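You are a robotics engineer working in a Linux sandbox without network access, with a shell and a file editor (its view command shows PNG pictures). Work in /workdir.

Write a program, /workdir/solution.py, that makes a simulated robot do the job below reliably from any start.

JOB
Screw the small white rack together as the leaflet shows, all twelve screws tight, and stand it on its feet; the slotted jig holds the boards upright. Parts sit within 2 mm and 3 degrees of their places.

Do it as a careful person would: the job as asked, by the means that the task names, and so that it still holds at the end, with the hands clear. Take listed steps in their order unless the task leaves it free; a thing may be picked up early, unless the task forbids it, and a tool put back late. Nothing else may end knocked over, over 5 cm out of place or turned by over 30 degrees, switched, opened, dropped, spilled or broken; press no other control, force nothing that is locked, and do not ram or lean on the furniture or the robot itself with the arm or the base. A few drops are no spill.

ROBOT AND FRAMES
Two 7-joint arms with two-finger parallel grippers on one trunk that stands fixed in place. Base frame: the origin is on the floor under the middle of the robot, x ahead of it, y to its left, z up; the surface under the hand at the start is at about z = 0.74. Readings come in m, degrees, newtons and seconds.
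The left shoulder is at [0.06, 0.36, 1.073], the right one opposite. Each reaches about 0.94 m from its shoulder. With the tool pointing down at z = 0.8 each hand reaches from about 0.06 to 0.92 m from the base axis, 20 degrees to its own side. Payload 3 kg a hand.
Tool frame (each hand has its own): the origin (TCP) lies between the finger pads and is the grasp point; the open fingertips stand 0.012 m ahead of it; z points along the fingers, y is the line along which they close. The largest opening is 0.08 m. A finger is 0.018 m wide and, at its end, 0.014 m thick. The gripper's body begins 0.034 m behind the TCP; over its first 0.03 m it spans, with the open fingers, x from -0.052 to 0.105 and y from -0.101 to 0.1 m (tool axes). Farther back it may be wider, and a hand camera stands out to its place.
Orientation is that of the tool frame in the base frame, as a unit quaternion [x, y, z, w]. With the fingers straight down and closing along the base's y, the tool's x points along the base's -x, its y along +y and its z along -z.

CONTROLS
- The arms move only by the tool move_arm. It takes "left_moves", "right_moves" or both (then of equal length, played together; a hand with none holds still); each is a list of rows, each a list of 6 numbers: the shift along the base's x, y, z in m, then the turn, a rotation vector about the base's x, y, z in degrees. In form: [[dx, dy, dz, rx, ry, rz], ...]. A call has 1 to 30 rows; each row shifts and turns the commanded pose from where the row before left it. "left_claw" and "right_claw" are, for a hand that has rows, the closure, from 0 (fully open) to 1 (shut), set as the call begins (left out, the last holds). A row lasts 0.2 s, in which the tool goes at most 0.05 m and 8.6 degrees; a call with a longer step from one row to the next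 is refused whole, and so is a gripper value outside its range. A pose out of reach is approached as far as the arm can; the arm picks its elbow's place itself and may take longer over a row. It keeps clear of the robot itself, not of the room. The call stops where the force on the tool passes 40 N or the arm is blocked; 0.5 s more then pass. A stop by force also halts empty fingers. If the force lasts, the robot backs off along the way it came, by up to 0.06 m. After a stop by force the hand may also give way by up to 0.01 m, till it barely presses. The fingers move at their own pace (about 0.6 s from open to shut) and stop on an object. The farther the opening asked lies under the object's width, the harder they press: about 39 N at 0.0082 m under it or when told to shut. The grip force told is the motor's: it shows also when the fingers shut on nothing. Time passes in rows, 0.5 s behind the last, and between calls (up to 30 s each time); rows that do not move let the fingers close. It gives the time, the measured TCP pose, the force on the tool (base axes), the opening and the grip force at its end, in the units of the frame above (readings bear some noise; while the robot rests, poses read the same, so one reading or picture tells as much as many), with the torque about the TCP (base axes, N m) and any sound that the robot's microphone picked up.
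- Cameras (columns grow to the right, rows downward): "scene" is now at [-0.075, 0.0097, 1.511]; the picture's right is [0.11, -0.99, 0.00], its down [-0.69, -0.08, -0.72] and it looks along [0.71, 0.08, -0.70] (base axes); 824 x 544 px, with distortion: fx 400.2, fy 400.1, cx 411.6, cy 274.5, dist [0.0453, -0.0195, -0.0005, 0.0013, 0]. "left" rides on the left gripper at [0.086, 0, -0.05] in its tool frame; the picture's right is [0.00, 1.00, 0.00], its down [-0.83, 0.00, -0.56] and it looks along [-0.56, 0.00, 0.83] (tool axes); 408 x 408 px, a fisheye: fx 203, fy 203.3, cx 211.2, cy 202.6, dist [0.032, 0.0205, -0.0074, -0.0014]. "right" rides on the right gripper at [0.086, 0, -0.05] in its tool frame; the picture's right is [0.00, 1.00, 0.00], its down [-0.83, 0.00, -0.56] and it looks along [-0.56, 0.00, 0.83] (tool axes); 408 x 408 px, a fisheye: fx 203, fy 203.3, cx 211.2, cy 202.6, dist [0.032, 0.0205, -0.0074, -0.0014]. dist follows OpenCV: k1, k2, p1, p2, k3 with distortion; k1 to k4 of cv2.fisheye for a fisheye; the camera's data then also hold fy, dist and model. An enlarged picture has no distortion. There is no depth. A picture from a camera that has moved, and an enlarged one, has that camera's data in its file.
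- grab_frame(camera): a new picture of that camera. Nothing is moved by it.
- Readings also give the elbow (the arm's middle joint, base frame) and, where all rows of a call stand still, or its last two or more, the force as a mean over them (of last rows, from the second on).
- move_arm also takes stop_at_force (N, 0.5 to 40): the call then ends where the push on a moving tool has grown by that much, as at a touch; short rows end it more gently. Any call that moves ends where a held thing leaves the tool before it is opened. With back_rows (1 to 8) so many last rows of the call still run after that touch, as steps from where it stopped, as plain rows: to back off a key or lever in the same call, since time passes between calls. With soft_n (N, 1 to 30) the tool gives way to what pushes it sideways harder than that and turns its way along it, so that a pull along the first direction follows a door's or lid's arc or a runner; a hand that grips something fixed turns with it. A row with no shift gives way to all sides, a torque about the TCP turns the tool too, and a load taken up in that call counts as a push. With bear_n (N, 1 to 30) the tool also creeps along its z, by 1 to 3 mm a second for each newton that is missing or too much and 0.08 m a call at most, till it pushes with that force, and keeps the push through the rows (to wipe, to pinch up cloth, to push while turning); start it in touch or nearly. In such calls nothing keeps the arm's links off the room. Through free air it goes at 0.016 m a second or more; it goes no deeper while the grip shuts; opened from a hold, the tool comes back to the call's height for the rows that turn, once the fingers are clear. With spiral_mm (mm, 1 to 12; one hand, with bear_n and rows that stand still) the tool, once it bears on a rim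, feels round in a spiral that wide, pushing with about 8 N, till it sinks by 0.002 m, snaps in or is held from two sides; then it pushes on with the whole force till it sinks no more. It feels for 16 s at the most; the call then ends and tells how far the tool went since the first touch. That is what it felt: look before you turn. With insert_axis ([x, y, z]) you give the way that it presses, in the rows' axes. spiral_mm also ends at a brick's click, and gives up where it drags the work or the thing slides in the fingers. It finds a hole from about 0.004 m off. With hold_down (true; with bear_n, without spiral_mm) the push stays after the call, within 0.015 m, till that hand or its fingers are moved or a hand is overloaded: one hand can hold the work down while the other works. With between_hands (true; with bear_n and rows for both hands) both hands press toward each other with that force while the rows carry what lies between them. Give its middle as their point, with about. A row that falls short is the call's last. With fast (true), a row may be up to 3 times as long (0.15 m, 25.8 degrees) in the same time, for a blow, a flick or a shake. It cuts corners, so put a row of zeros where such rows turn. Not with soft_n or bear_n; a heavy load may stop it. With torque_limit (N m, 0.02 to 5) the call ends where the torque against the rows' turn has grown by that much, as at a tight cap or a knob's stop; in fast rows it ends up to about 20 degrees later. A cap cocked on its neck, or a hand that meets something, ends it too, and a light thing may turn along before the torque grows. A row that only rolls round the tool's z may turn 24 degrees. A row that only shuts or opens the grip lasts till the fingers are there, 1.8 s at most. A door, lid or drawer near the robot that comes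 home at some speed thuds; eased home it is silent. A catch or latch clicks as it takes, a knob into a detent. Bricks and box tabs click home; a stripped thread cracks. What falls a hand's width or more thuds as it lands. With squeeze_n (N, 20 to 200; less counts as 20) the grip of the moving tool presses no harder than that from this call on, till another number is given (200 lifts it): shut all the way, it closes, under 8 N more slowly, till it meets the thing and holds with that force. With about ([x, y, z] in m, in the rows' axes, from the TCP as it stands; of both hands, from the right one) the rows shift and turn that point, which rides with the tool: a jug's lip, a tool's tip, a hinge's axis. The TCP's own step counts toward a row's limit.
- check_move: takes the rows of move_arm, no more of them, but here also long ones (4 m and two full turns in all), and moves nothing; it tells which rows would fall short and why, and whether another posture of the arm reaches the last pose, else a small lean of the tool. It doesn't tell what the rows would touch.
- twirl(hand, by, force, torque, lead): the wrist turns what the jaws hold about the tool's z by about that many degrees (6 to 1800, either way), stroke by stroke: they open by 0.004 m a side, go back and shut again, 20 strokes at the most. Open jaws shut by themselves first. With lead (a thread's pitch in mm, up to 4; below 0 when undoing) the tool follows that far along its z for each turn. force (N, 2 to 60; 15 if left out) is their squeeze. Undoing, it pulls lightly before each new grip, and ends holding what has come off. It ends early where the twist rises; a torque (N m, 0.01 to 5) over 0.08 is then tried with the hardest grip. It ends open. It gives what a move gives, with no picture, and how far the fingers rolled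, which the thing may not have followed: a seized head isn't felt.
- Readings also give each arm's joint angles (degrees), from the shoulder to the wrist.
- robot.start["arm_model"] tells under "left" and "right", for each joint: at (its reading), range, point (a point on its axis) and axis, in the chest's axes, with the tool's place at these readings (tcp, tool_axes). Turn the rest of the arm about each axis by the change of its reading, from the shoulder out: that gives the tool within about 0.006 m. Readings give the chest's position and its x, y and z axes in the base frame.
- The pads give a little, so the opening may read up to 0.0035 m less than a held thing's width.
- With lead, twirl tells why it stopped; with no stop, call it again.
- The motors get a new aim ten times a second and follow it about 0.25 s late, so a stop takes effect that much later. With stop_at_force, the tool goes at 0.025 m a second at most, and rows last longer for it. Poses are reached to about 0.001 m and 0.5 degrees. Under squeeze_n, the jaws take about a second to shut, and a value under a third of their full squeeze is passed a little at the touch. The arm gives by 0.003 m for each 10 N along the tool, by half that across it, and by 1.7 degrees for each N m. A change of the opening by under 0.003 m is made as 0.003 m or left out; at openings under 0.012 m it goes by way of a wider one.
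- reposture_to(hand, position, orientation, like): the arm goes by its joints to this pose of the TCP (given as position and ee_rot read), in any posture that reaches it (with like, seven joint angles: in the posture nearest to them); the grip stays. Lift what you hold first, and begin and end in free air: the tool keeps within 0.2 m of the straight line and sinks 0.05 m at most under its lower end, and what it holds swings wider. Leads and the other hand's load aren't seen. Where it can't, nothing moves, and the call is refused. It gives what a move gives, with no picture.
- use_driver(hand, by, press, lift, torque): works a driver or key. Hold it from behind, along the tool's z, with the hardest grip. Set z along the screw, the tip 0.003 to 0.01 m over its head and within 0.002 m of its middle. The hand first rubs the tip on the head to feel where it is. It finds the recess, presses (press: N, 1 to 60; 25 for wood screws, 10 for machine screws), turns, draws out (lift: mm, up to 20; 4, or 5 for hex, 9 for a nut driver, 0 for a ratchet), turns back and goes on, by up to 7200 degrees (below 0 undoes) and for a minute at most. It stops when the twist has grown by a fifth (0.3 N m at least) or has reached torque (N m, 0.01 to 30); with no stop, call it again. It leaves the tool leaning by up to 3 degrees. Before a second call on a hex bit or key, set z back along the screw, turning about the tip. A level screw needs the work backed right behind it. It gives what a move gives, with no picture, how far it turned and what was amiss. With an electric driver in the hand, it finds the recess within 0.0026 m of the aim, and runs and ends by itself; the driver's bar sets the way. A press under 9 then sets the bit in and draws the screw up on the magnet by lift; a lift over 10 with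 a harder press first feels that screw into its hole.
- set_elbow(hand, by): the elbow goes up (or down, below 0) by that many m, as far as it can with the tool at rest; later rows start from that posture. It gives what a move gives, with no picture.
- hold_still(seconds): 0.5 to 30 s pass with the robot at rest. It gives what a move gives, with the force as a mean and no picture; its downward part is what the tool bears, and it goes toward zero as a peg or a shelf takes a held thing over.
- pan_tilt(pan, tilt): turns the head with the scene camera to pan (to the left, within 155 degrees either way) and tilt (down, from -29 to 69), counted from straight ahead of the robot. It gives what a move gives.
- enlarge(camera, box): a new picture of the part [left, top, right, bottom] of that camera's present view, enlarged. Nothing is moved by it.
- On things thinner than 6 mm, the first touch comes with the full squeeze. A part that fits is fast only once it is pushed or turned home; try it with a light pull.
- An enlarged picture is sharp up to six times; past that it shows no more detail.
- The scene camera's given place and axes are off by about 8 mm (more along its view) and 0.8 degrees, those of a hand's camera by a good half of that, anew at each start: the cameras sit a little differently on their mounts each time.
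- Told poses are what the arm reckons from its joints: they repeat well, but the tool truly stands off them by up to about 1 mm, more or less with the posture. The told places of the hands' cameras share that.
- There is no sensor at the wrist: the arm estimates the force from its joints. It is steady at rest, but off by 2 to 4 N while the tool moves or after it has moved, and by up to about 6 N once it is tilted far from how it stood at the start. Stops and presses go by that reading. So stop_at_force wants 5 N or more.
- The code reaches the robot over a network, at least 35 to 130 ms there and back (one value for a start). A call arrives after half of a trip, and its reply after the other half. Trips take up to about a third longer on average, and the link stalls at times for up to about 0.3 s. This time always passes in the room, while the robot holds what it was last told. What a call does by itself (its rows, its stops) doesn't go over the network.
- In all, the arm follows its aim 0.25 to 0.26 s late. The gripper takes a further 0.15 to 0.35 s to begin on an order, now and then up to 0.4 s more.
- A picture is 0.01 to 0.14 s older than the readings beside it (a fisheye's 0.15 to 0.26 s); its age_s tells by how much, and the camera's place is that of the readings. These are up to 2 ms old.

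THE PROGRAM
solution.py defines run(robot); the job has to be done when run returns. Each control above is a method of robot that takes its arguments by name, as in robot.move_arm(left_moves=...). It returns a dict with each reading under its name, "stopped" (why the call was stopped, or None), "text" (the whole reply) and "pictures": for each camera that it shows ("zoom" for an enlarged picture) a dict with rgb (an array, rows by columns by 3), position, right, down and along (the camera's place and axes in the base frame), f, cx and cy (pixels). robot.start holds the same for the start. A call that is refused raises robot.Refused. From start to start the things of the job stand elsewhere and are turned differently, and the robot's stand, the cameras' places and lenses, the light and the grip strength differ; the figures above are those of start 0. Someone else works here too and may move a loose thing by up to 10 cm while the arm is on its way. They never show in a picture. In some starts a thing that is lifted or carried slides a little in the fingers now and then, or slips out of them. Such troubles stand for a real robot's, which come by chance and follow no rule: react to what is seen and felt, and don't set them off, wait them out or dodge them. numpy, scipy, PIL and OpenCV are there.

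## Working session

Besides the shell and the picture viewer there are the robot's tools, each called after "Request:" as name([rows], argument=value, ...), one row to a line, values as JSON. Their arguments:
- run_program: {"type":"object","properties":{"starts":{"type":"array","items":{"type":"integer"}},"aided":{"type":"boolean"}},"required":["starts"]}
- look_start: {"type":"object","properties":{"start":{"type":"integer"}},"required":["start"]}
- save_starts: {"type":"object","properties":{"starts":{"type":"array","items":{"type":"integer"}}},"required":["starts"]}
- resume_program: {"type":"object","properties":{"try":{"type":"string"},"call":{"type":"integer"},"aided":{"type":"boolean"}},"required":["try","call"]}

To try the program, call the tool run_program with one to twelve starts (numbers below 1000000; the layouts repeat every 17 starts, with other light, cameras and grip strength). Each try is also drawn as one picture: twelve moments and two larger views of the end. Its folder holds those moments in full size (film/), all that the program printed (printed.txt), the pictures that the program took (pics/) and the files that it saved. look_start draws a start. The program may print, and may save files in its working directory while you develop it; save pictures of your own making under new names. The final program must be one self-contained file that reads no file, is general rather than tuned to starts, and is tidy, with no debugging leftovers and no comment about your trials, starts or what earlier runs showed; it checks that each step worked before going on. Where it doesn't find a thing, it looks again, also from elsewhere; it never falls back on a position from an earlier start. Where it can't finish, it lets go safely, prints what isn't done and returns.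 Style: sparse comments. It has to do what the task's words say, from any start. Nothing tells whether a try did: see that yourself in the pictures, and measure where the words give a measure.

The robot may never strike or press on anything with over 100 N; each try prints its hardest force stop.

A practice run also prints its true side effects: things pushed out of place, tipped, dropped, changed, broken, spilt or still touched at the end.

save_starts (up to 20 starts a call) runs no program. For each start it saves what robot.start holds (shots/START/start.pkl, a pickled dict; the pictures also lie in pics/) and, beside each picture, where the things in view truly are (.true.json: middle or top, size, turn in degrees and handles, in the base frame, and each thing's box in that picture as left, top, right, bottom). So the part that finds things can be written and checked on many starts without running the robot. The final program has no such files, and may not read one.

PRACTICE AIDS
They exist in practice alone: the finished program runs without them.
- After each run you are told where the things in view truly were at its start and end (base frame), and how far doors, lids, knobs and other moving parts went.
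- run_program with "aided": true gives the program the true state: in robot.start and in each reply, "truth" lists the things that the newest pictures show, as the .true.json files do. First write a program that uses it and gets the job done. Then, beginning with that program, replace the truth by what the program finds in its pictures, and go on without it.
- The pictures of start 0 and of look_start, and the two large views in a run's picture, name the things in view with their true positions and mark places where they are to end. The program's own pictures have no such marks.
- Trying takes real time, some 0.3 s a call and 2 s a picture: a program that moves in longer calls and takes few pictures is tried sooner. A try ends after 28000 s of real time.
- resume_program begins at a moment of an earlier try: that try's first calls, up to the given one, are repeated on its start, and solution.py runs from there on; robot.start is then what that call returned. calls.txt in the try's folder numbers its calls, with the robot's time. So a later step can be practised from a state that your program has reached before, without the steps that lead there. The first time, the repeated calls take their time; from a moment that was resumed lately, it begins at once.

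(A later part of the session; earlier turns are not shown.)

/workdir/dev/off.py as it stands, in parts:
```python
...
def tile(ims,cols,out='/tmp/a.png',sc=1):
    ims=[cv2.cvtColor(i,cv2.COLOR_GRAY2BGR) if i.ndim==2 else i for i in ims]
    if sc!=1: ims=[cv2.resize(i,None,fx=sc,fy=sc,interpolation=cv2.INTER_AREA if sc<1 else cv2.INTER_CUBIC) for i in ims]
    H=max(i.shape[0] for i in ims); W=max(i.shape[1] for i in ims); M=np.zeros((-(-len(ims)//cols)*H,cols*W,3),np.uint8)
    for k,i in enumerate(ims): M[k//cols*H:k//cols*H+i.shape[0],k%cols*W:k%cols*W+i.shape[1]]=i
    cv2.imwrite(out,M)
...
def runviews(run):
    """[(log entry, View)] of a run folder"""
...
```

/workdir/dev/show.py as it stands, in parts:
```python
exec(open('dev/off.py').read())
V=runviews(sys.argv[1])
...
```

```bash
cd /workdir && cat src/i_screws.py src/e_screws.py
```

```text
# ---------------------------------------------------------------- handling screws

HEAD = np.array([0, 0, -0.0006])
PROUD = SCREW_LENGTH - THICK
CARRY_TILT = 25
LANES = [(x, y, BLOCK) for x in (-0.036, -0.079, -0.122) for y in (-0.045, 0, 0.045)]
STUD = Boxes([(-0.005, 0.005), (-0.005, 0.005), (0, PROUD)])
RACK_SPACE = Boxes([(-0.075, 0.075), (-0.15, 0.19), (-JIG_HEIGHT, 0.17)])


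def tiles(arm, pose, half, size=0.19):
    """Close pictures that cover a rectangle."""
    xs, ys = (np.linspace(-h, h, 1 + int(np.ceil(2 * h / size))) for h in half)
    return [arm.look(pose(rectangle(x, y)[:, 0]), 6) for x in zip(xs, xs[1:]) for y in zip(ys, ys[1:])]


def stands(screw):
    return screw.R[2, 2] > 0.9


def lying(head, yaw):
    return Pose(head, spin(Z * yaw) @ spin(-Y * 90))


def pinches(screw, floors, direct, boxes):
    """Tool poses that take a screw, as (cost, pose, opening), the best first.

    The fingertips stand on a floor, and the pads swing a lying screw into line as they shut.
    A direct pinch is one by the head, with the tip pointing away from the camera."""
    way = heading(-screw.R[:, 2])
    if stands(screw):
        return [(abs(yaw) / 90, Pose.holding(Z * 0.005, screw(HEAD), attitude(yaw, tilt)), 0.015)
                for yaw in sorted(range(-90, 91, 15), key=abs) for tilt in (20, 15)]
    spine = screw(np.linspace(HEAD, TIP, 31))
    radii = np.interp(np.arange(31), [0, 3], [HEAD_RADIUS, SHANK_RADIUS])
    found = []
    for yaw, tilt in itertools.product(np.arange(0, 360, 7.5), (0, 7, -7, 11, -11, 16, -16, 21)):
        R, slope, skew = attitude(yaw, tilt), np.sin(np.radians(tilt)), abs(wrap(yaw - way, 180))
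        if direct and abs(wrap(yaw - way)) > 25 or HAND.at(Pose.holding(Z * 0.008, spine[12], R)).gap(boxes) < -0.018:
            continue
        along, y, _ = (spine @ attitude(yaw)).T
        for k, offset in itertools.product([0] if direct else [0, 10, 17, 23], (0, -0.003, 0.003, -0.006, 0.006)):
            x = along - along[k] + offset
            between = np.nonzero(abs(x) < 0.0105 + radii)[0]
            for floor in floors:
                bites = spine[:, 2] - floor - 0.009 * abs(slope) + np.clip(x, -0.009, 0.009) * slope
                if not (0.002 if direct else 0.0005) < bites[k] < 0.012:
                    continue
                low, high = (y - radii)[between].min(), (y + radii)[between].max()
                cost = ((skew / 35) ** 2 + (tilt / 14) ** 2 + (offset / 0.004) ** 2 + 2.5 * (k > 0)
                        + 3 * (abs(x[[0, -1]]).max() < 0.012) + max(0, 2 - bites[k] / 0.001)
                        + skew / 45 * np.clip(1 - bites[between[[0, -1]]].min() / 0.0007, 0, 3))
                pad = np.array([offset, y[k] - (low + high) / 2, FINGERTIP - bites[k]])
                found.append((cost, Pose.holding(pad, spine[k], R), max(high - low + 0.005, 0.013)))
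    return sorted(found, key=lambda pinch: pinch[0])


class Fitter(Joiner):
    """Finds the screws and puts them into holes."""

    def __init__(self, robot):
        super().__init__(robot)
        self.used, self.scans, self.counted, self.failures = 0, 0, False, []

    @property
    def screws(self):
        return [thing for thing in self.things if thing.shape is SCREW]

    def obstacles(self, without=()):
        return sum((STUD.at(self.frame.pose @ Pose(HOLES[k])) for k in self.loose), super().obstacles(without))

    def floor_at(self, point):
        inside = [(abs(self.holder.pose.local(point) - c) < h)[:2].all() for c, h in zip(HOLDER.solid.c, HOLDER.solid.h)]
        return self.table + (STAND if inside[2] else BLOCK if inside[1] else PLATE if inside[0] else 0)

    def rest(self, pose):
        """A lying screw's pose with its ends put on the floor under them, where they nearly are."""
        ends = [end + Z * (gap if abs(gap := self.floor_at(end) + height - end[2]) < 0.003 else 0)
                for end, height in ((pose.p, HEAD_RADIUS), (pose(TIP), SHANK_RADIUS))]
        return screw_at(*ends)

    def failed_at(self, pose):
        return sum(np.linalg.norm(tool(Z * FINGERTIP) - pose(TIP / 3)) < 0.018 for tool in self.failures)

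    def count_screws(self, views):
        holder, cover = self.holder.pose, self.others(*self.screws).grown([0.0012, 0.0012, -0.001])
        found = [Pose(head) for head in holder(HOLDER.holes) + Z * (PLATE + SCREW_LENGTH - BLOCK)
                 if head_shows(views, head, cover) > 0.75]
        fits = [fit_screw(views, pose, cover)
                for height, half in ((0, (0.24, 0.24)), (PLATE, (0.15, 0.1)), (BLOCK, (0.15, 0.1)))
                for pose, _ in lying_screws(views, holder.p + Z * height, half, cover)]
        for pose, score in sorted(fits, key=lambda fit: 0.05 * self.failed_at(fit[0]) - fit[1]):
            lowest = min(end[2] - self.floor_at(end) for end in (pose.p, pose(TIP)))
            if score > 0.68 and -0.003 < lowest < 0.007 and all(overlap(pose, other) < 0.5 for other in found):
                found.append(self.rest(pose))
        return found[:2 * len(HOLES) - self.used]

    def scan_holder(self):
        """Find the holder and the screws that are not in the rack yet, each time from somewhat other places."""
        arm, holder, views = self.right, self.holder, []
        shift, self.scans = (0, 0.03, -0.03)[self.scans % 3], self.scans + 1
        for ahead, sideways in ((-0.03, 0.15), (0.04, 0.03), (-0.03, -0.15)):
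            if self.take_stance(arm, holder.pose([ahead + shift, sideways - shift, 0]), (0, 15, -1, 0.31, 0)):
                views += tiles(arm, holder.pose @ Pose(-X * 0.025), (0.19, 0.18))
        if not self.fit(holder, views, reach=0.008):
            self.sight(arm, holder, FROM_ABOVE)
            raise Trouble('the screw holder is not where it was')
        self.hand_driver.pose, self.driver.pose = holder.pose, holder.pose @ Pose(DRIVER_HOLE)
        screws = [Thing(SCREW, pose) for pose in self.count_screws(views)]
        self.things = [thing for thing in self.things if thing.shape is not SCREW] + screws
        self.note('screws', len(screws), [(*holder.pose.local(s.pose.p).round(3), round(heading(-s.pose.R[:, 2]))) for s in screws])
        self.counted = True

    def update_screws(self):
        """After a mishap, put down what the fingers still hold and count the screws anew."""
        arm = self.right
        if not self.counted:
            arm.held = None
            if arm.aim.p[2] < self.table + 0.06:
                arm.back_off(Z * 0.03, step=0.012)
            if 0.001 < arm.width < 0.04 and arm.reading('finger_force') > 5:
                self.lay_out(attitude())
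        if not self.counted or not self.screws:
            self.scan_holder()

    def plan_pinch(self, screw, direct, more=Boxes()):
        """The cheapest pinch, where a tight place and each like pinch that has failed add to the cost; or None."""
        arm, walls = self.right, self.others(*self.screws) + more
        neighbours = sum((thing.solid for thing in self.screws if thing is not screw), Boxes())
        best, limit = None, 3.5 if direct else 40
        for cost, pose, opening in pinches(screw.pose, self.table + np.array([0, PLATE, BLOCK]), direct, walls):
            if cost >= limit:
                break
            gap = arm.hand(pose + Z * 0.003, opening).gap(walls)
            if gap < -0.001:
                continue
            jaws = Boxes([(-0.009, 0.009), (-opening / 2 - 0.015, opening / 2 + 0.015), (0, FINGERTIP)]).at(pose)
            cost += max(0, 0.002 - gap) / 0.0005 + 4 * np.clip(1 - jaws.gap(neighbours) / 0.0015, 0, 2)
            cost += sum(1 + 5 * (distance < 0.004 and angle < 10) for distance, angle in map(pose.apart, self.failures)
                        if distance < 0.03)
            if cost < limit and self.room(arm, [pose + Z * z for z in (0.003, 0.02, 0.04)], walls, opening) > -0.001:
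                best, limit = (cost, pose, opening), cost
        return best

    def spot(self, screw, half):
        """Measure a screw from where the hand is, searching so far around."""
        arm, pose, upright = self.right, screw.pose, stands(screw.pose)
        view = arm.look(screw.corners(half * np.array([1, 1, 0.7])))
        cover = self.others(screw).grown([0.001, 0.001, -0.0005]) + arm.hand(view.tool)
        floor = np.r_[pose.p[:2], self.floor_at(pose(TIP / 3))]
        guesses = [(pose, 0.7)] + [(self.rest(other), 0) for other, _ in lying_screws([view], floor, half, cover) if not upright]
        fits = [fit_screw([view], guess, cover, freedom(guess, (X, Y), [] if upright else [Z]), unseen=unseen)
                for guess, unseen in guesses]
        fits = [fit for fit in fits if all(overlap(fit[0], other.pose) < 0.5 for other in self.screws if other is not screw)]
        found, score = max(fits, key=lambda fit: fit[1] - 5 * fit[0].apart(pose)[0], default=(pose, 0))
        self.note('spot', round(score, 2), (found.p - pose.p) * 1e3, round(heading(-found.R[:, 2]) - heading(-pose.R[:, 2])))
        if score < 0.5:
            raise Trouble('the screw is not where it was')
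        screw.pose = found

    def pinch(self, screw, pose, opening):
        """Take the screw and lift it."""
        arm, before, upright = self.right, screw.pose, stands(screw.pose)
        self.counted = False
        self.failures.append(pose)
        self.note('pinch', (pose.local(before([[0, 0, 0], TIP])) * 1e3).round().tolist(), round(heading(-pose.R[:, 0])))
        self.travel(arm, pose + Z * 0.03, width=opening, margin=0.005, rest=2)
        self.spot(screw, 0.012)
        fitted = screw.pose
        if max(np.linalg.norm(fitted(end) - before(end)) for end in (HEAD, TIP / 2)) > 0.004:
            self.settled()
            raise Trouble('the screw has rolled')
        pose = pose + (fitted.p - before.p) * [1, 1, 0]
        arm.move(pose + Z * 0.006, step=0.012, rest=2)
        arm.settle(pose + Z * 0.006, Z * FINGERTIP, 1)
        arm.move(arm.aim - Z * (0.006 if upright else 0.011), step=0.003, feel=True, stop_at_force=6)
        self.note('down', (arm.told.p - pose.p) * 1e3)
        arm.move(width=0, squeeze_n=20, feel=True)
        tool = arm.told
        arm.back_off(Z * (0.03 + 0.012 * upright), step=0.012)
        self.note('width', arm.width)
        if arm.width < 0.001:
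            raise Trouble('the fingers missed the screw')
        depths = np.linspace(0, SCREW_LENGTH, 31)
        spine = tool.local(fitted(-Z * depths[:, None]))
        k = 0 if arm.width > 0.0045 else abs(spine[:, 0]).argmin()
        held, way = tool(spine[k] * [1, 0, 1]), heading(tool.R[:, 0] * np.sign(spine[-1, 0] - spine[0, 0]))
        screw.pose = Pose.flat(*held, heading(-tool.R[:, 0])) if upright else lying(held - level(way) * depths[k], way)
        arm.held, arm.grip, arm.held_width = screw, tool.inverse() @ screw.pose, arm.width

    def settled(self):
        """The last pinch has done no harm, and all screws are accounted for."""
        self.failures.pop()
        self.counted = True

    def let_go_of_screw(self, width):
        self.right.release(width)
        self.right.back_off(Z * 0.03, step=0.012)

    def lay_out(self, R):
        """Put the pinched screw on a free lane of the block; R is the attitude that points it away from the robot."""
        arm, holder, boxes = self.right, self.holder.pose, self.obstacles()
        screw, head = arm.held, arm.grip.p if arm.held else Z * FINGERTIP
        others = sum((thing.solid for thing in self.screws if thing is not screw), Boxes())
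        for turn, lane in itertools.product((0, 180), LANES):
            place = lying(holder(lane) + Z * HEAD_RADIUS, holder.yaw + turn)
            turned = spin(Z * (holder.yaw + turn)) @ R
            pose = Pose.holding(head, place.p, turned).at_height(self.table + BLOCK + reach_down(turned))
            if (SCREW.solid.at(place).gap(others) > 0.008
                    and self.room(arm, [pose + Z * z for z in (0.01, 0.03)], boxes, 0.016) > 0.002):
                break
        else:
            raise Trouble('there is no room for the screw on the holder')
        self.travel(arm, pose + Z * 0.025, margin=0.005)
        arm.move(pose + Z * 0.005, step=0.012)
        arm.move(pose - Z * 0.004, step=0.003, feel=True, stop_at_force=6)
        self.let_go_of_screw(arm.width + 0.009)
        return self.rest(place)

    def rearrange(self, screw, pose, opening):
        """Move a screw that lies awkwardly to where it can be pinched directly."""
        self.pinch(screw, pose, opening)
        screw.pose = self.lay_out(lying(0 * X, 0).R @ self.right.grip.R.T)
        self.spot(screw, 0.03)
        self.settled()

    def gather_screws(self):
        """Take away the screws that the rack would keep the hand from."""
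        rack = RACK_SPACE.at(self.work_place)
        for _ in range(len(LANES) - 1):
            self.update_screws()
            for screw in sorted(self.screws, key=lambda screw: -screw.pose.p[1]):
                if (screw.pose.p[2] < self.table + BLOCK and self.holder.pose.local(screw.pose.p)[1] > 0.05
                        and self.failed_at(screw.pose) < 3 and not self.plan_pinch(screw, True, rack)
                        and (plan := self.plan_pinch(screw, False))):
                    self.note('gather', round(plan[0], 1))
                    self.rearrange(screw, *plan[1:])
                    break
            else:
                return

    def pivot(self):
        """Swing the pinched screw upright by drawing it over an edge of the holder's block."""
        arm, holder, head = self.right, self.holder.pose, self.right.grip.p
        for x, y, turn in ((-0.1375, 0, 0), (-0.1375, -0.045, 0), (-0.1375, 0.045, 0), (-0.0925, -0.09, 90)):
            edge, yaw = holder([x, y, BLOCK]), holder.yaw + turn
            path = [Pose.holding(head, edge - level(yaw) * back + Z * up, attitude(yaw, tilt)) for back, up, tilt in (
                (0.032, 0.008, -33), (0.022, 0.01, -33), (0.014, 0.017, -33), (0.002, 0.021, -33), (0.002, 0.021, CARRY_TILT))]
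            if all(arm.links.easy(pose) is not None and arm.hand(pose, load=False).gap(self.obstacles()) > 0.002 for pose in path):
                break
        else:
            raise Trouble('no edge of the holder is free')
        self.travel(arm, path[0] + Z * 0.025, margin=0.004)
        arm.move(path[0], step=0.012)
        arm.move(*path[1:], step=0.004, turn=6, about=head)
        arm.move(arm.aim + Z * 0.025 - level(yaw) * 0.004, step=0.012)
        arm.grip = Pose(head, attitude(0, CARRY_TILT).T)

    def take_screw(self):
        """Bring a screw upright into the right hand."""
        for _ in range(4):
            self.update_screws()
            for direct in (True, False):
                plans = [(screw, *plan) for screw in self.screws if (plan := self.plan_pinch(screw, direct))]
                if plans:
                    break
            else:
                self.counted = False
                raise Trouble('no screw is within reach')
            screw, _, pose, opening = min(plans, key=lambda plan: plan[1] - 5 * stands(plan[0].pose))
            if not direct:
                self.rearrange(screw, pose, opening)
                continue
            self.pinch(screw, pose, opening)
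            if not 0.005 < self.right.width < 0.0085:
                raise Trouble('the screw is not held by its head')
            if not stands(screw.pose):
                self.pivot()
            return screw
        raise Trouble('no screw can be taken by its head')

    def watch(self, point):
        """Put the left camera where it sees the point from the side."""
        arm = self.left
        for yaw, tilt, distance in itertools.product((-80, -65), (35, 25, 45), (0.34, 0.42)):
            pose = viewpoint(point, yaw, tilt, 70 - tilt, distance)
            if self.room(arm, [pose], self.obstacles() + self.right.body(), OPEN) > 0.02:
                if arm.aim.apart(pose)[0] > 0.005:
                    self.travel(arm, pose, OPEN, 0.015, rest=2)
                return
        raise Trouble('the left camera cannot get a side view')

    def views_of_hole(self, hole, points):
        """Pictures from both hands, shifted so that they show the hole at its place, and their shifts."""
        views, shifts = [arm.look(points) for arm in (self.right, self.left)], []
        for view in views:
            pixel = find_hole(view, Pose(hole), COUNTERSINK, 0.008)
            if pixel is None:
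                raise Trouble('the hole is not where it was')
            ray = view.rays(pixel)
            shifts.append(np.cross(ray, np.cross(hole - view.pose.p, ray)))
            view.pose = view.pose + shifts[-1]
        self.note('shifts', np.ravel(shifts) * 1e3)
        return views, shifts

    def over_hole(self, hole, height, clear):
        """The tool pose that holds the upright thing with its origin so high over the hole, turned to be in reach."""
        arm, boxes = self.right, self.obstacles() + self.left.body()
        bearing = heading(hole - arm.links.shoulder)
        for yaw in bearing + np.array([-15, -5, -25, 5, -35, 15]):
            pose = arm.carrying(Pose.flat(*(hole + Z * height), yaw))
            if (self.room(arm, [pose + level(bearing) * 0.008], Boxes()) > 0
                    and arm.hand(pose - Z * clear, load=False).gap(boxes) > 0.004):
                return pose
        raise Trouble('the hole is out of reach')

    def set_screw(self, index):
        """Stand a screw in a hole of the frame."""
        arm, hole = self.right, self.frame.pose(HOLES[index])
        self.watch(self.frame.pose(HOLES[index] * X))
        screw = self.take_screw()
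        self.travel(arm, self.over_hole(hole, SCREW_LENGTH + 0.02, 0.033), margin=0.005)
        arm.move(arm.aim - Z * 0.012, step=0.008, rest=2)
        for _ in range(3):
            views, shifts = self.views_of_hole(hole, np.vstack([screw.corners(0.005), hole - Z * 0.008]))
            tool = views[0].tool + shifts[0]
            pose, score = fit_screw(views, tool @ arm.grip, arm.hand(tool, load=False),
                                    reaches=(0.005, 0.0025, 0.0012, 0.0008), unseen=0.7)
            self.note('in hand', round(score, 2), (pose.p - (tool @ arm.grip).p) * 1e3, spin_of(pose.R @ (tool @ arm.grip).R.T))
            if score < 0.55 or pose.R[2, 2] < 0.95:
                raise Trouble('the screw does not hang upright')
            arm.grip = tool.inverse() @ pose
            tip = arm.grip(TIP)
            arm.settle(Pose.holding(tip, hole - shifts[0] + Z * 0.003, spin_between(pose.R[:, 2], Z) @ tool.R), tip)
            arm.move(arm.aim - Z * 0.016, step=0.003, feel=True, stop_at_force=7)
            depth = hole[2] - shifts[0][2] - arm.told(tip)[2]
            self.note('in', depth * 1e3)
            if depth > 0.009:
                break
            arm.back_off(Z * (depth + 0.008), step=0.005, rest=2)
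        else:
            raise Trouble('the screw does not go into its hole')
        self.let_go_of_screw(0.016)
        self.things.remove(screw)
        self.loose.append(index)
        self.used += 1
        self.settled()


# ---------------------------------------------------------------- seeing screws

TIP = np.array([0, 0, -SCREW_LENGTH])


def screw_at(head, tip):
    return Pose(head, spin_between(Z, np.subtract(head, tip) + 1e-9))


def screw_marks(view, shape, pose, reach, cover=Boxes()):
    """Marks on a screw's silhouette: the rim of the head, both sides of the shank and the tip."""
    eye = unit(pose.local(view.pose.p))
    side = unit(np.cross(Z, eye) + 1e-9)
    far = np.cross(Z, side) * np.sign(eye[2])
    points, outward = [], []
    for angle in np.radians(np.arange(-75, 76, 15)):
        spoke = far * np.cos(angle) + side * np.sin(angle)
        normal = np.cross(eye, np.cross(Z, spoke))
        points.append(spoke * HEAD_RADIUS - Z * 0.0005 * (eye[2] < 0))
        outward.append(normal * np.sign(normal @ (spoke + Z * 0.3)))
    slant = np.sqrt(1 - eye[2] ** 2)
    for depth, sign in itertools.product(np.arange(0.005, 0.026, 0.002), (-1, 1)):
        if depth * slant > HEAD_RADIUS * abs(eye[2]) + 0.001:
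            points.append(side * sign * SHANK_RADIUS - Z * depth)
            outward.append(side * sign)
    if slant > 0.4:
        points += [TIP + Z * 0.0005] * 2
        outward += [eye * eye[2] - Z] * 2
    return trace(view, pose, np.array(points), unit(np.cross(outward, -eye)), reach, cover, dark=True)


def darkness(view, points, pitch):
    plan = view.plan(points).mean(2)
    window = cv2.getStructuringElement(cv2.MORPH_ELLIPSE, (int(0.011 / pitch) | 1,) * 2)
    return np.clip((cv2.morphologyEx(plan, cv2.MORPH_BLACKHAT, window) - 0.15) / 0.5, 0, 1)


def screw_stencil(yaw, pitch):
    """A lying screw from above with its head in the middle, less its surroundings."""
    side = int(0.036 / pitch)
    y, x = np.mgrid[-side:side + 1, -side:side + 1] * pitch
    along, across = np.moveaxis(np.dstack([x, y]) @ spin(Z * yaw)[:2, :2], 2, 0)
    radius = np.interp(along, [-0.0008, 0, 0.001, 0.004, 0.025, SCREW_LENGTH],
                       [-1e-3, HEAD_RADIUS, HEAD_RADIUS, SHANK_RADIUS, SHANK_RADIUS, 0], right=-1e-3)
    body = np.float32(np.clip((radius - abs(across)) / pitch + 0.5, 0, 1) * (1 + (along < 0.004)))
    return (body - 0.7 * cv2.GaussianBlur(body, (0, 0), 0.002 / pitch)) / body.sum()


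def lying_screws(views, centre, half, cover, pitch=0.0008):
    """Likely poses of screws that lie on the level of `centre`, with their scores."""
    points = grid(Pose(centre + Z * 0.0027), np.add(half, 0.036), pitch)
    total, count = np.zeros((2,) + points.shape[:2], np.float32)
    for view in views:
        hidden = cover.hide(view.pose.p, points[::3, ::3].reshape(-1, 3)).reshape(points[::3, ::3].shape[:2])
        seen = view.sees(points, 4) & ~np.kron(hidden, np.ones((3, 3), bool))[:len(points), :points.shape[1]]
        total += darkness(view, points, pitch) * seen
        count += seen
    yaws = np.arange(0, 360, 7.5)
    scores = np.array([cv2.matchTemplate(total / np.maximum(count, 1), screw_stencil(yaw, pitch), cv2.TM_CCORR)
                       for yaw in yaws])
    best = scores.max(0)
    side = (len(points) - len(best)) // 2
    found = []
    for row, column in zip(*np.nonzero((best > 0.25) & (best >= cv2.dilate(best, np.ones((7, 7)))))):
        head, way = points[row + side, column + side], level(yaws[scores[:, row, column].argmax()])
        found.append((screw_at(head + Z * 0.001, head + way * SCREW_LENGTH - Z * 0.002), best[row, column]))
    return found


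def likeness(views, pose, cover=Boxes(), unseen=0.0):
    """How much darker than their surroundings the parts of a screw at this pose are, from 0 to 1."""
    total, count = np.zeros((2, 10))
    for view in views:
        eye = unit(pose.local(view.pose.p))
        side, slant = unit(np.cross(Z, eye) + 1e-9), max(np.sqrt(1 - eye[2] ** 2), 0.3)
        pairs = [(sign * side * inner - Z * depth, sign * side * outer - Z * depth) for sign in (-1, 1)
                 for depth, inner, outer in ((0.0007, 0.0027, 0.0055), (0.009, 0, 0.0034), (0.016, 0, 0.0034), (0.024, 0, 0.003))]
        pairs += [(-Z * 0.001, Z * (HEAD_RADIUS * abs(eye[2]) + 0.002) / slant), (TIP + Z * 0.004, TIP - Z * 0.003 / slant)]
        points = pose(np.array(pairs))
        seen = (view.sees(points) & ~cover.hide(view.pose.p, points[:, 0])[:, None]).all(1)
        tones = view.sample(view.project(points)).mean(2)
        total += np.clip((tones[:, 1] - tones[:, 0]) / 0.45, 0, 1) * seen
        count += seen
    weight = np.array([2, 1, 1, 1, 2, 1, 1, 1, 2, 2])
    return np.where(count > 0, total / np.maximum(count, 1), unseen) @ weight / weight.sum()


def fit_screw(views, pose, cover=Boxes(), free=FREE[:5], reaches=(0.003, 0.0015, 0.0008), unseen=0.0):
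    """The pose that fits the views best, with its likeness."""
    near = [view for view in views if view.sees(pose(TIP / 2))]
    fitted = refine(SCREW, near, pose, free, reaches, screw_marks, cover)[0]
    return fitted, likeness(near, fitted, cover, unseen) * (fitted.apart(pose)[0] < 0.012)


def overlap(screw, other):
    """The share of a screw's length that runs inside another."""
    distances = np.linalg.norm(screw(np.linspace(0, TIP, 11))[:, None] - other(np.linspace(0, TIP, 31)), axis=2)
    return (distances.min(1) < 0.003).mean()


def head_shows(views, head, cover=Boxes()):
    """How clearly the dark head of an upright screw shows at a place, from 0 to 1."""
    spokes = np.array([level(yaw) for yaw in range(0, 360, 20)])
    shares = []
    for view in views:
        if view.sees(head + spokes * 0.007).all() and not cover.hide(view.pose.p, head[None])[0]:
            inner, outer = view.sample(view.project(head + spokes * np.array([0.0022, 0.0065])[:, None, None])).mean(2)
            shares.append((np.median(outer) - inner > 0.35).mean())
    return np.mean(shares) if shares else 0.0
```

```bash
cd /workdir && cat runs/038_start18/notes.txt && ls runs/038_start18 && tail -60 runs/038_start18/calls.txt | cut -c1-220
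```

```text
 802.0 #541 stud [-0.8473 -0.1989  0.    ] [-1.7221 -0.7551 16.    ]
 806.9 #546 seat [-1.4916 -1.4851 10.5515] [1.4 0.  0.1]
 808.5 #548 hung [-2.0327 -0.5007 12.86  ] [-0.8065 -0.4818  5.4485] [-0.241   0.1798  0.    ]
 815.5 #554 pressed [-0.7564  0.2697  8.6793] [ 3.1 -0.1  8.3]
 817.1 #556 hung [-1.5303  0.0209  8.5032] [-0.8937 -0.2024  7.4968] [ 0.0436 -0.1288  0.    ]
 824.2 #562 pressed [-2.2007  0.242   7.4181] [ 1.7 -0.3  8.2]
 831.4 #564 run [-1.1021  0.1895 -2.8776] [ 0.9 -0.4 21.2] [-0.24, 0.41, 0.4] 
 833.6 #565 run [-0.9705 -0.188  -2.9743] [ 0.1 -0.8 21.5] [-0.32, 0.35, 0.32] 
 835.9 #567 the screw does not go home; trying again
 837.9 #570 no screw stands in the hole; trying again
 840.0 #573 no screw stands in the hole; trying again
 842.1 #576 stud [-0.7666 -0.3945  0.    ] [-3.3298 -0.8098 16.    ]
 848.2 #582 seat [-3.0916 -1.0531  8.0126] [ 2.3  1.6 -1.7]
 849.8 #584 hung [-3.7904 -0.7072 10.654 ] False [0.0802 0.189  0.    ]
 855.6 #589 pressed [-0.0219 -0.1903 -3.2243] [ 2.2  0.4 10.7]
 859.9 #591 run [ 0.6995 -0.1389 -3.3144] [ 1.7 -1.9 22.2] [-0.45, 0.17, 0.68] 
calls.txt
film
film.png
log.pkl
notes.txt
pics
printed.txt
solution.py
534 791.2 s move_arm
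535 792.9 s move_arm
536 796.5 s move_arm
537 797.5 s move_arm
538 799.9 s reposture_to
539 800.9 s move_arm
540 802.0 s move_arm
541 802.1 s enlarge
542 803.8 s move_arm
543 803.8 s enlarge
544 805.0 s move_arm
545 805.1 s enlarge
546 806.9 s move_arm
547 808.5 s move_arm
548 808.5 s enlarge
549 808.7 s enlarge
550 809.9 s move_arm
551 809.9 s enlarge
552 811.1 s move_arm
553 812.9 s move_arm
554 815.5 s move_arm
555 817.1 s move_arm
556 817.1 s enlarge
557 817.2 s enlarge
558 818.6 s move_arm
559 818.7 s enlarge
560 819.9 s move_arm
561 821.6 s move_arm
562 824.2 s move_arm
563 829.2 s move_arm
564 831.4 s move_arm
565 833.6 s move_arm
566 835.0 s move_arm
567 835.9 s move_arm
568 836.7 s move_arm
569 837.9 s move_arm
570 837.9 s enlarge
571 838.8 s move_arm
572 840.0 s move_arm
573 840.1 s enlarge
574 841.0 s move_arm
575 842.1 s move_arm
576 842.2 s enlarge
577 843.9 s move_arm
578 844.0 s enlarge
579 845.1 s move_arm
580 845.2 s enlarge
581 846.4 s move_arm
582 848.2 s move_arm
583 849.8 s move_arm
584 849.9 s enlarge
585 849.9 s enlarge
586 851.1 s move_arm
587 851.2 s enlarge
588 853.0 s move_arm
589 855.6 s move_arm
590 857.8 s move_arm
591 859.9 s move_arm
592 861.3 s move_arm
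593 862.3 s move_arm
```

```bash
cd /workdir && cat dev/show.py; python - <<'EOF'
exec(open('dev/off.py').read())
V=runviews('runs/038_start18')
ims=[]
for l,v in V:
    if l['n']>536:
        im=cv2.resize(v.rgb[:,:,::-1].copy(),(400,400)); cv2.putText(im,str(l['n']),(5,20),0,0.7,(0,0,255),2); ims.append(im)
print(len(ims),[l['n'] for l,v in V])
keep=[im for im,(l,v) in zip(ims,V) if l['n'] in (541,545,548,551,556,559,570,573,576,580,584,587)]
tile(keep,4)
EOF
```

```text
exec(open('dev/off.py').read())
V=runviews(sys.argv[1])
ims=[bgr(v.log,1.3) for l,v in V if l['tag'] in sys.argv[2].split(',')]
print(len(ims))
if len(sys.argv)>4: ims=eval('ims[%s]'%sys.argv[4])
tile(ims,int(sys.argv[3]),sc=float(sys.argv[5]) if len(sys.argv)>5 else 1)
17 [541, 543, 545, 548, 549, 551, 556, 557, 559, 570, 573, 576, 578, 580, 584, 585, 587]
```

View /tmp/a.png

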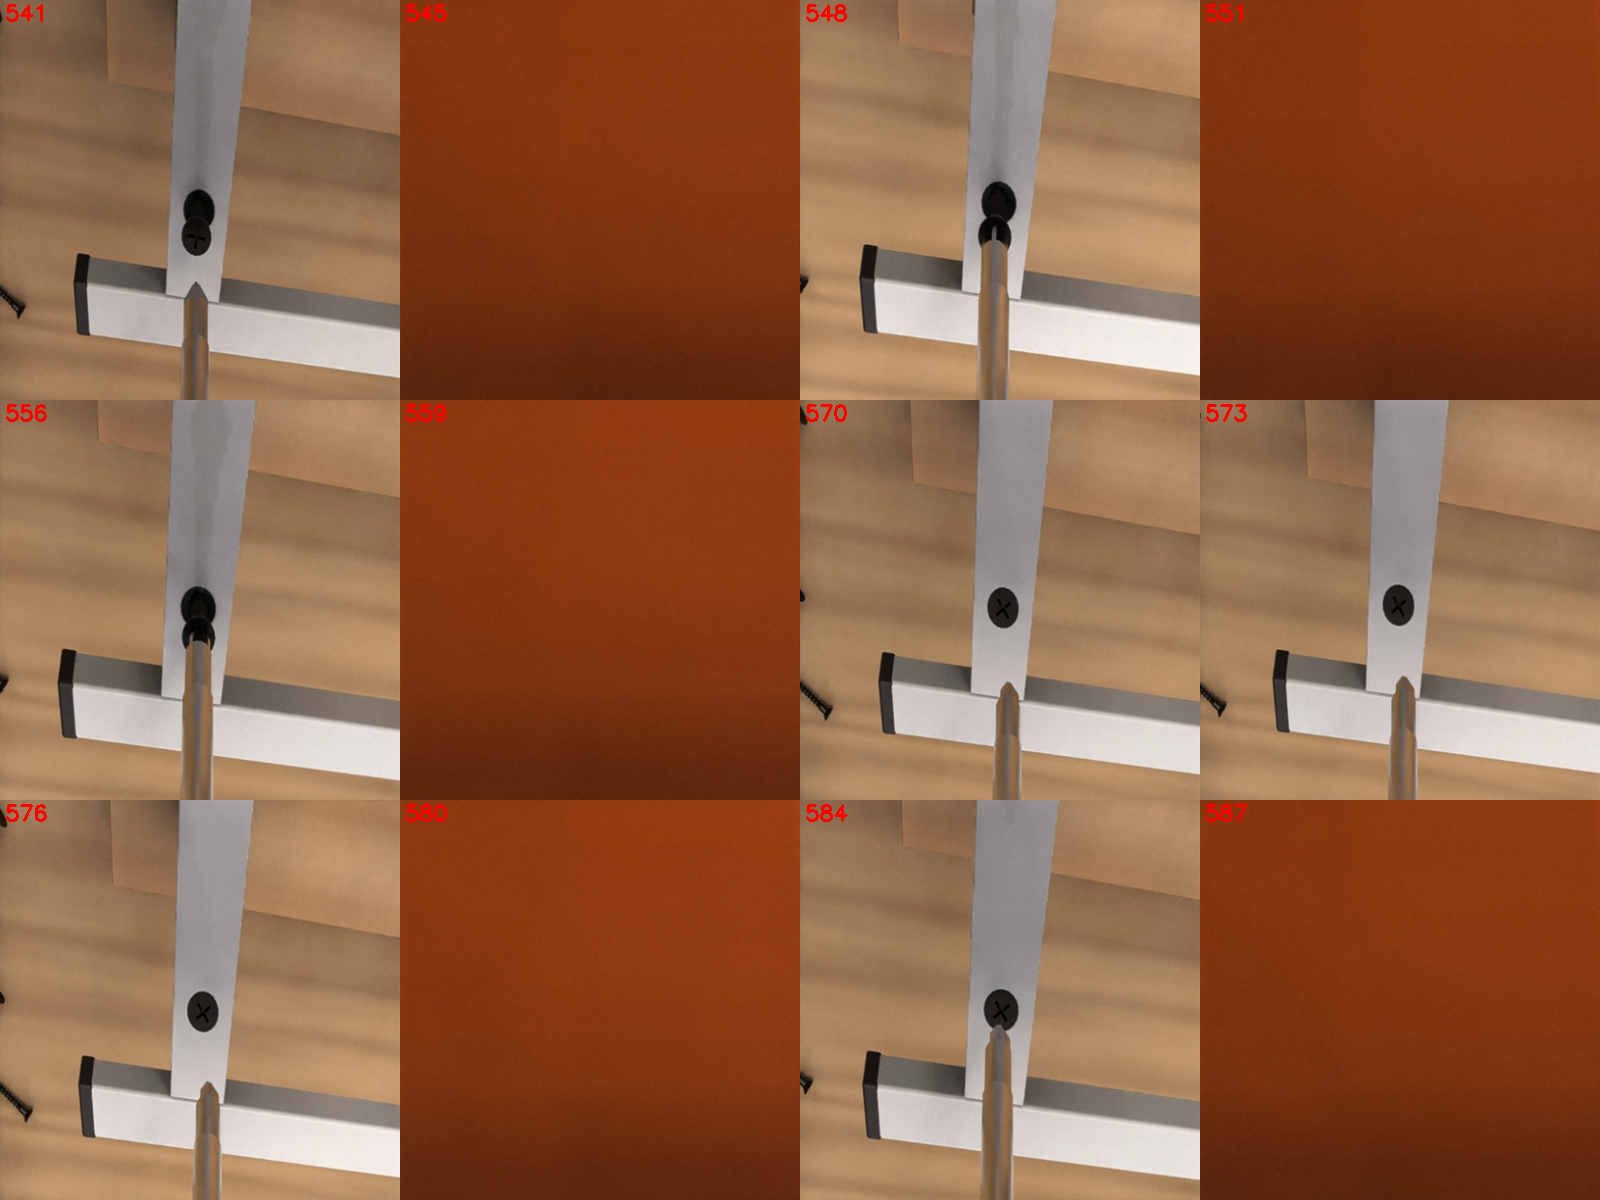

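```bash
cd /workdir && cat src/e_find.py
```

```text
# ---------------------------------------------------------------- finding and measuring

def cue_map(kind, views, points):
    """How clearly each point of a plane shows an edge (as a doubled angle), a stripe, a spot or orange."""
    pitch = np.linalg.norm(points[0, 1] - points[0, 0])
    total, count = np.zeros(points.shape[:2] + (2,), np.float32), np.zeros(points.shape[:2], np.float32)
    for view in views:
        plan, seen = view.plan(points), view.sees(points, 6)
        if kind == 'edge':
            plan = cv2.GaussianBlur(plan, (0, 0), 0.7)
            gx, gy = (cv2.Sobel(plan, cv2.CV_32F, *order, scale=1 / 8) for order in ((1, 0), (0, 1)))
            xx, yy, xy = (gx * gx).sum(2), (gy * gy).sum(2), (gx * gy).sum(2)
            total += np.dstack([xx - yy, 2 * xy]) * (seen / (xx + yy + 0.07 ** 2))[..., None]
        elif kind == 'orange':
            total[..., 0] += np.clip((plan[..., 0] - plan[..., 1] - 0.45) / 0.15, 0, 1) * seen
        else:
            window = np.ones((2 * int((0.007 if kind == 'spot' else 0.017) / pitch) + 1,) * 2, np.uint8)
            if kind == 'light':
                relief = cv2.morphologyEx(plan[..., 2], cv2.MORPH_TOPHAT, window)
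            else:
                relief = cv2.morphologyEx(plan.mean(2), cv2.MORPH_BLACKHAT, window)
            total[..., 0] += np.minimum(relief / 0.4, 1) * seen
        count += seen
    return total / np.maximum(count, 1)[..., None]


def stencil(kind, lines, side):
    """The pattern that lines (in pixels from the middle) leave on a cue map, less its surroundings."""
    image = np.zeros((2 * side + 1, 2 * side + 1, 2), np.float32)
    for a, b in lines:
        length = np.linalg.norm(b - a)
        x, y = np.round(np.linspace(a, b, 1 + int(2 * length))[:, :2] + side).astype(int).T
        value = -level(2 * heading(b - a)) if kind == 'edge' else X
        np.add.at(image, (y, x), value[:2] * length / len(x))
    blur = {'edge': 3.5, 'spot': 3.5, 'orange': 30}.get(kind, 7)
    return cv2.GaussianBlur(image, (0, 0), 0.8) - 0.8 * cv2.GaussianBlur(image, (0, 0), blur)


def search(shape, views, centre, half, yaws, pitch=0.002, count=1):
    """The best flat poses, with their scores, of a shape whose origin is near `centre`, at that height."""
    side = int(np.linalg.norm(shape.outline[:, :2, :2], axis=2).max() / pitch) + 12
    layers = []
    for kind, lines in shape.cues:
        weight = pitch / np.linalg.norm(lines[:, 1] - lines[:, 0], axis=1).sum() / len(shape.cues)
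        for z in np.unique(lines[:, 0, 2]):
            points = grid(Pose(centre + Z * z), np.add(half, side * pitch), pitch)
            layers.append((kind, lines[lines[:, 0, 2] == z] / pitch, cue_map(kind, views, points) * weight))
    best = turns = None
    for yaw in yaws:
        score = sum(cv2.matchTemplate(np.float32(cues), stencil(kind, lines @ spin(Z * yaw).T, side), cv2.TM_CCORR)
                    for kind, lines, cues in layers)
        if best is None:
            best, turns = score, np.full(score.shape, float(yaw))
        turns[score > best] = yaw
        best = np.maximum(best, score)
    found = []
    for _ in range(count):
        row, column = np.unravel_index(best.argmax(), best.shape)
        x, y = centre[:2] + (np.array([column, row]) - (np.array(best.shape[::-1]) - 1) / 2) * pitch
        found.append((Pose.flat(x, y, centre[2], turns[row, column]), float(best[row, column])))
        cv2.circle(best, (int(column), int(row)), int(0.06 / pitch), -1, -1)
    return found


def locate(shape, views, centre, half, yaw=0, turn=90, count=3):
    """A coarse search, then a fine one at the likeliest places; gives poses and scores, the best first."""
    rough = search(shape, views, centre, half, yaw + np.arange(-turn, turn + 1, 4.0), 0.004, count)
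    fine = [search(shape, views, pose.p, (0.01, 0.01), pose.yaw + np.array([-3, -1, 1, 3]))[0] for pose, _ in rough]
    return sorted(fine, key=lambda found: -found[1])


def identify_frame(views, pose):
    """Which frame has its holes at the pose, and its pose the right way round."""
    def likeness(choice):
        rail = choice[0].cues[1][1]
        points = np.linspace(rail[:, 0], rail[:, 1], 200).reshape(-1, 3)
        points = choice[1](points[points[:, 0] > 0.14])
        tones = [view.sample(view.project(points[view.sees(points)])[None])[0, :, 2]
                 for view in views if view.sees(points).any()]
        return np.mean(np.concatenate(tones)) if tones else 0.0

    return max(itertools.product(FRAMES, (pose, pose.turned(spin(Z * 180)))), key=likeness)


def edge_marks(view, shape, pose, reach, cover=Boxes(), spacing=0.004):
    """Points of the shape's visible edges, with the edge found beside each in the picture."""
    eye = pose.local(view.pose.p)
    points, ways = [], []
    for a, b, *normals in shape.edges:
        if max(unit(eye - (a + b) / 2) @ normal for normal in normals) > 0.03:
            count = max(1, int(np.linalg.norm(b - a) / spacing))
            points.append(a + (b - a) * (np.arange(count)[:, None] + 0.5) / count)
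            ways.append(np.tile(unit(b - a), (count, 1)))
    return trace(view, pose, np.vstack(points), np.vstack(ways), reach, shape.solid.at(pose) + cover)


def trace(view, pose, points, ways, reach, cover, dark=False):
    """Find the edges that run along `ways` beside the points; with `dark`, those that are dark on one given side."""
    keep = view.sees(pose(points), 5) & ~cover.hide(view.pose.p, pose(points))
    if not keep.any():
        return None
    points, ways = points[keep], ways[keep]
    pixels, scale = view.project(pose(points)), view.scale(pose(points))
    along = unit(view.project(pose(points + ways * 1e-3)) - pixels)
    across = along[:, ::-1] * [-1, 1]
    span = np.maximum(reach * scale, 2.5)
    offsets = np.linspace(-1.25, 1.25, 41) * span[:, None]
    line = pixels[:, None] + offsets[..., None] * across[:, None]
    half = np.maximum(span / 16, 0.8)[:, None, None] * across[:, None]
    slope = sum(view.sample(line + side + half) - view.sample(line + side - half)
                for side in (along[:, None] * k for k in (-2, -1, 0, 1, 2))) / 5
    slope = np.maximum(slope.mean(2), 0) if dark else np.linalg.norm(slope, axis=2)
    peak = 1 + (slope * np.exp(-0.7 * (offsets / span[:, None]) ** 2))[:, 1:-1].argmax(1)
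    rows = np.arange(len(peak))
    left, top, right = (slope[rows, peak + k] for k in (-1, 0, 1))
    shift = offsets[rows, peak] + span / 16 * np.clip((right - left) / (4 * top - 2 * left - 2 * right + 1e-9), -1, 1)
    weight = np.clip(top / 0.2, 0, 1) * (top > 0.05)
    return points, pixels + shift[:, None] * across, across / scale[:, None], weight


def find_hole(view, pose, radius, reach):
    """The pixel of the middle of a dark disc near the origin of a pose, on its xy plane, or None."""
    pitch = radius / 8
    points = grid(pose, reach + 2 * radius, pitch)
    if not view.sees(pose(np.array([[1, 0, 0], [-1, 0, 0], [0, 1, 0], [0, -1, 0]]) * radius * 1.3)).all():
        return None
    plan = view.plan(points).mean(2)
    y, x = np.mgrid[-14:15, -14:15]
    distance = np.hypot(x, y)
    inner, outer = distance < 7.5, (distance > 9) & (distance < 13)
    match = cv2.matchTemplate(plan, np.float32(outer / outer.sum() - inner / inner.sum()), cv2.TM_CCORR)
    _, contrast, _, place = cv2.minMaxLoc(match)
    if contrast < 0.3:
        return None
    middle = np.array(place) + 14.0
    light = np.exp(plan)
    angles = np.linspace(0, 2 * np.pi, 40, endpoint=False)
    spokes, radii = np.c_[np.cos(angles), np.sin(angles)], np.linspace(4, 12, 33)
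    for _ in range(2):
        profile = view.sample(middle + spokes[:, None] * radii[:, None], light)
        slope = np.maximum(np.diff(profile, axis=1), 0) ** 2 + 1e-9
        rim = slope @ (radii[1:] + radii[:-1]) / 2 / slope.sum(1)
        circle = least_squares(lambda v: spokes @ v[:2] + v[2] - rim, [0, 0, 8], loss='cauchy', f_scale=0.3)
        middle = middle + circle.x[:2]
    if abs(circle.x[2] - 8) > 2 or np.median(abs(circle.fun)) > 0.6:
        return None
    return view.project(pose([*((middle - (np.array(plan.shape) - 1) / 2) * pitch), 0]))


def hole_marks(view, shape, pose, reach, cover=Boxes()):
    """Like edge_marks, two marks for each hole that shows."""
    marks = []
    for hole in shape.holes[~cover.hide(view.pose.p, pose(shape.holes))]:
        pixel = find_hole(view, pose @ Pose(hole), shape.radius, reach)
        if pixel is not None:
            marks += [(hole, pixel, axis / view.scale(pose(hole)), 1.0) for axis in np.eye(2)]
    return tuple(map(np.array, zip(*marks))) if marks else None


def misfit(view, marks, pose):
    points, pixels, across, _ = marks
    return ((view.project(pose(points)) - pixels) * across).sum(1)


def freedom(pose, shifts=(), turns=()):
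    """Unit steps of a pose along and about directions of the base frame."""
    return np.array([np.r_[way @ pose.R * 1e-3, 0, 0, 0] for way in shifts]
                    + [np.r_[0, 0, 0, way @ pose.R * 0.5] for way in turns])


FREE = np.diag([1e-3] * 3 + [0.5] * 3)
FLAT, LEVEL = FREE[[0, 1, 5]], FREE[[0, 1, 2, 5]]


def refine(shape, views, pose, free=FLAT, reaches=(0.006, 0.003, 0.0015, 0.001), marker=edge_marks, cover=Boxes()):
    """Fit the pose to the pictures; gives it with the share of marks that agree, and their number."""
    share, agreed = 0.0, 0
    for reach in reaches:
        seen = [(view, marks) for view in views if (marks := marker(view, shape, pose, reach, cover))]
        if not seen:
            return pose, 0.0, 0
        weight = np.concatenate([marks[3] for _, marks in seen])

        def errors(change):
            moved = pose.nudged(change @ free)
            return np.r_[np.concatenate([misfit(view, marks, moved) for view, marks in seen]) * weight / reach,
                         change * 2e-5 / reach]

        fit = least_squares(errors, np.zeros(len(free)), loss='cauchy', f_scale=0.25, max_nfev=12)
        pose = pose.nudged(fit.x @ free)
        good = (weight > 0) & (abs(fit.fun[:len(weight)]) < 0.5 * weight)
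        share, agreed = good.mean(), int(good.sum())
    return pose, share, agreed
```

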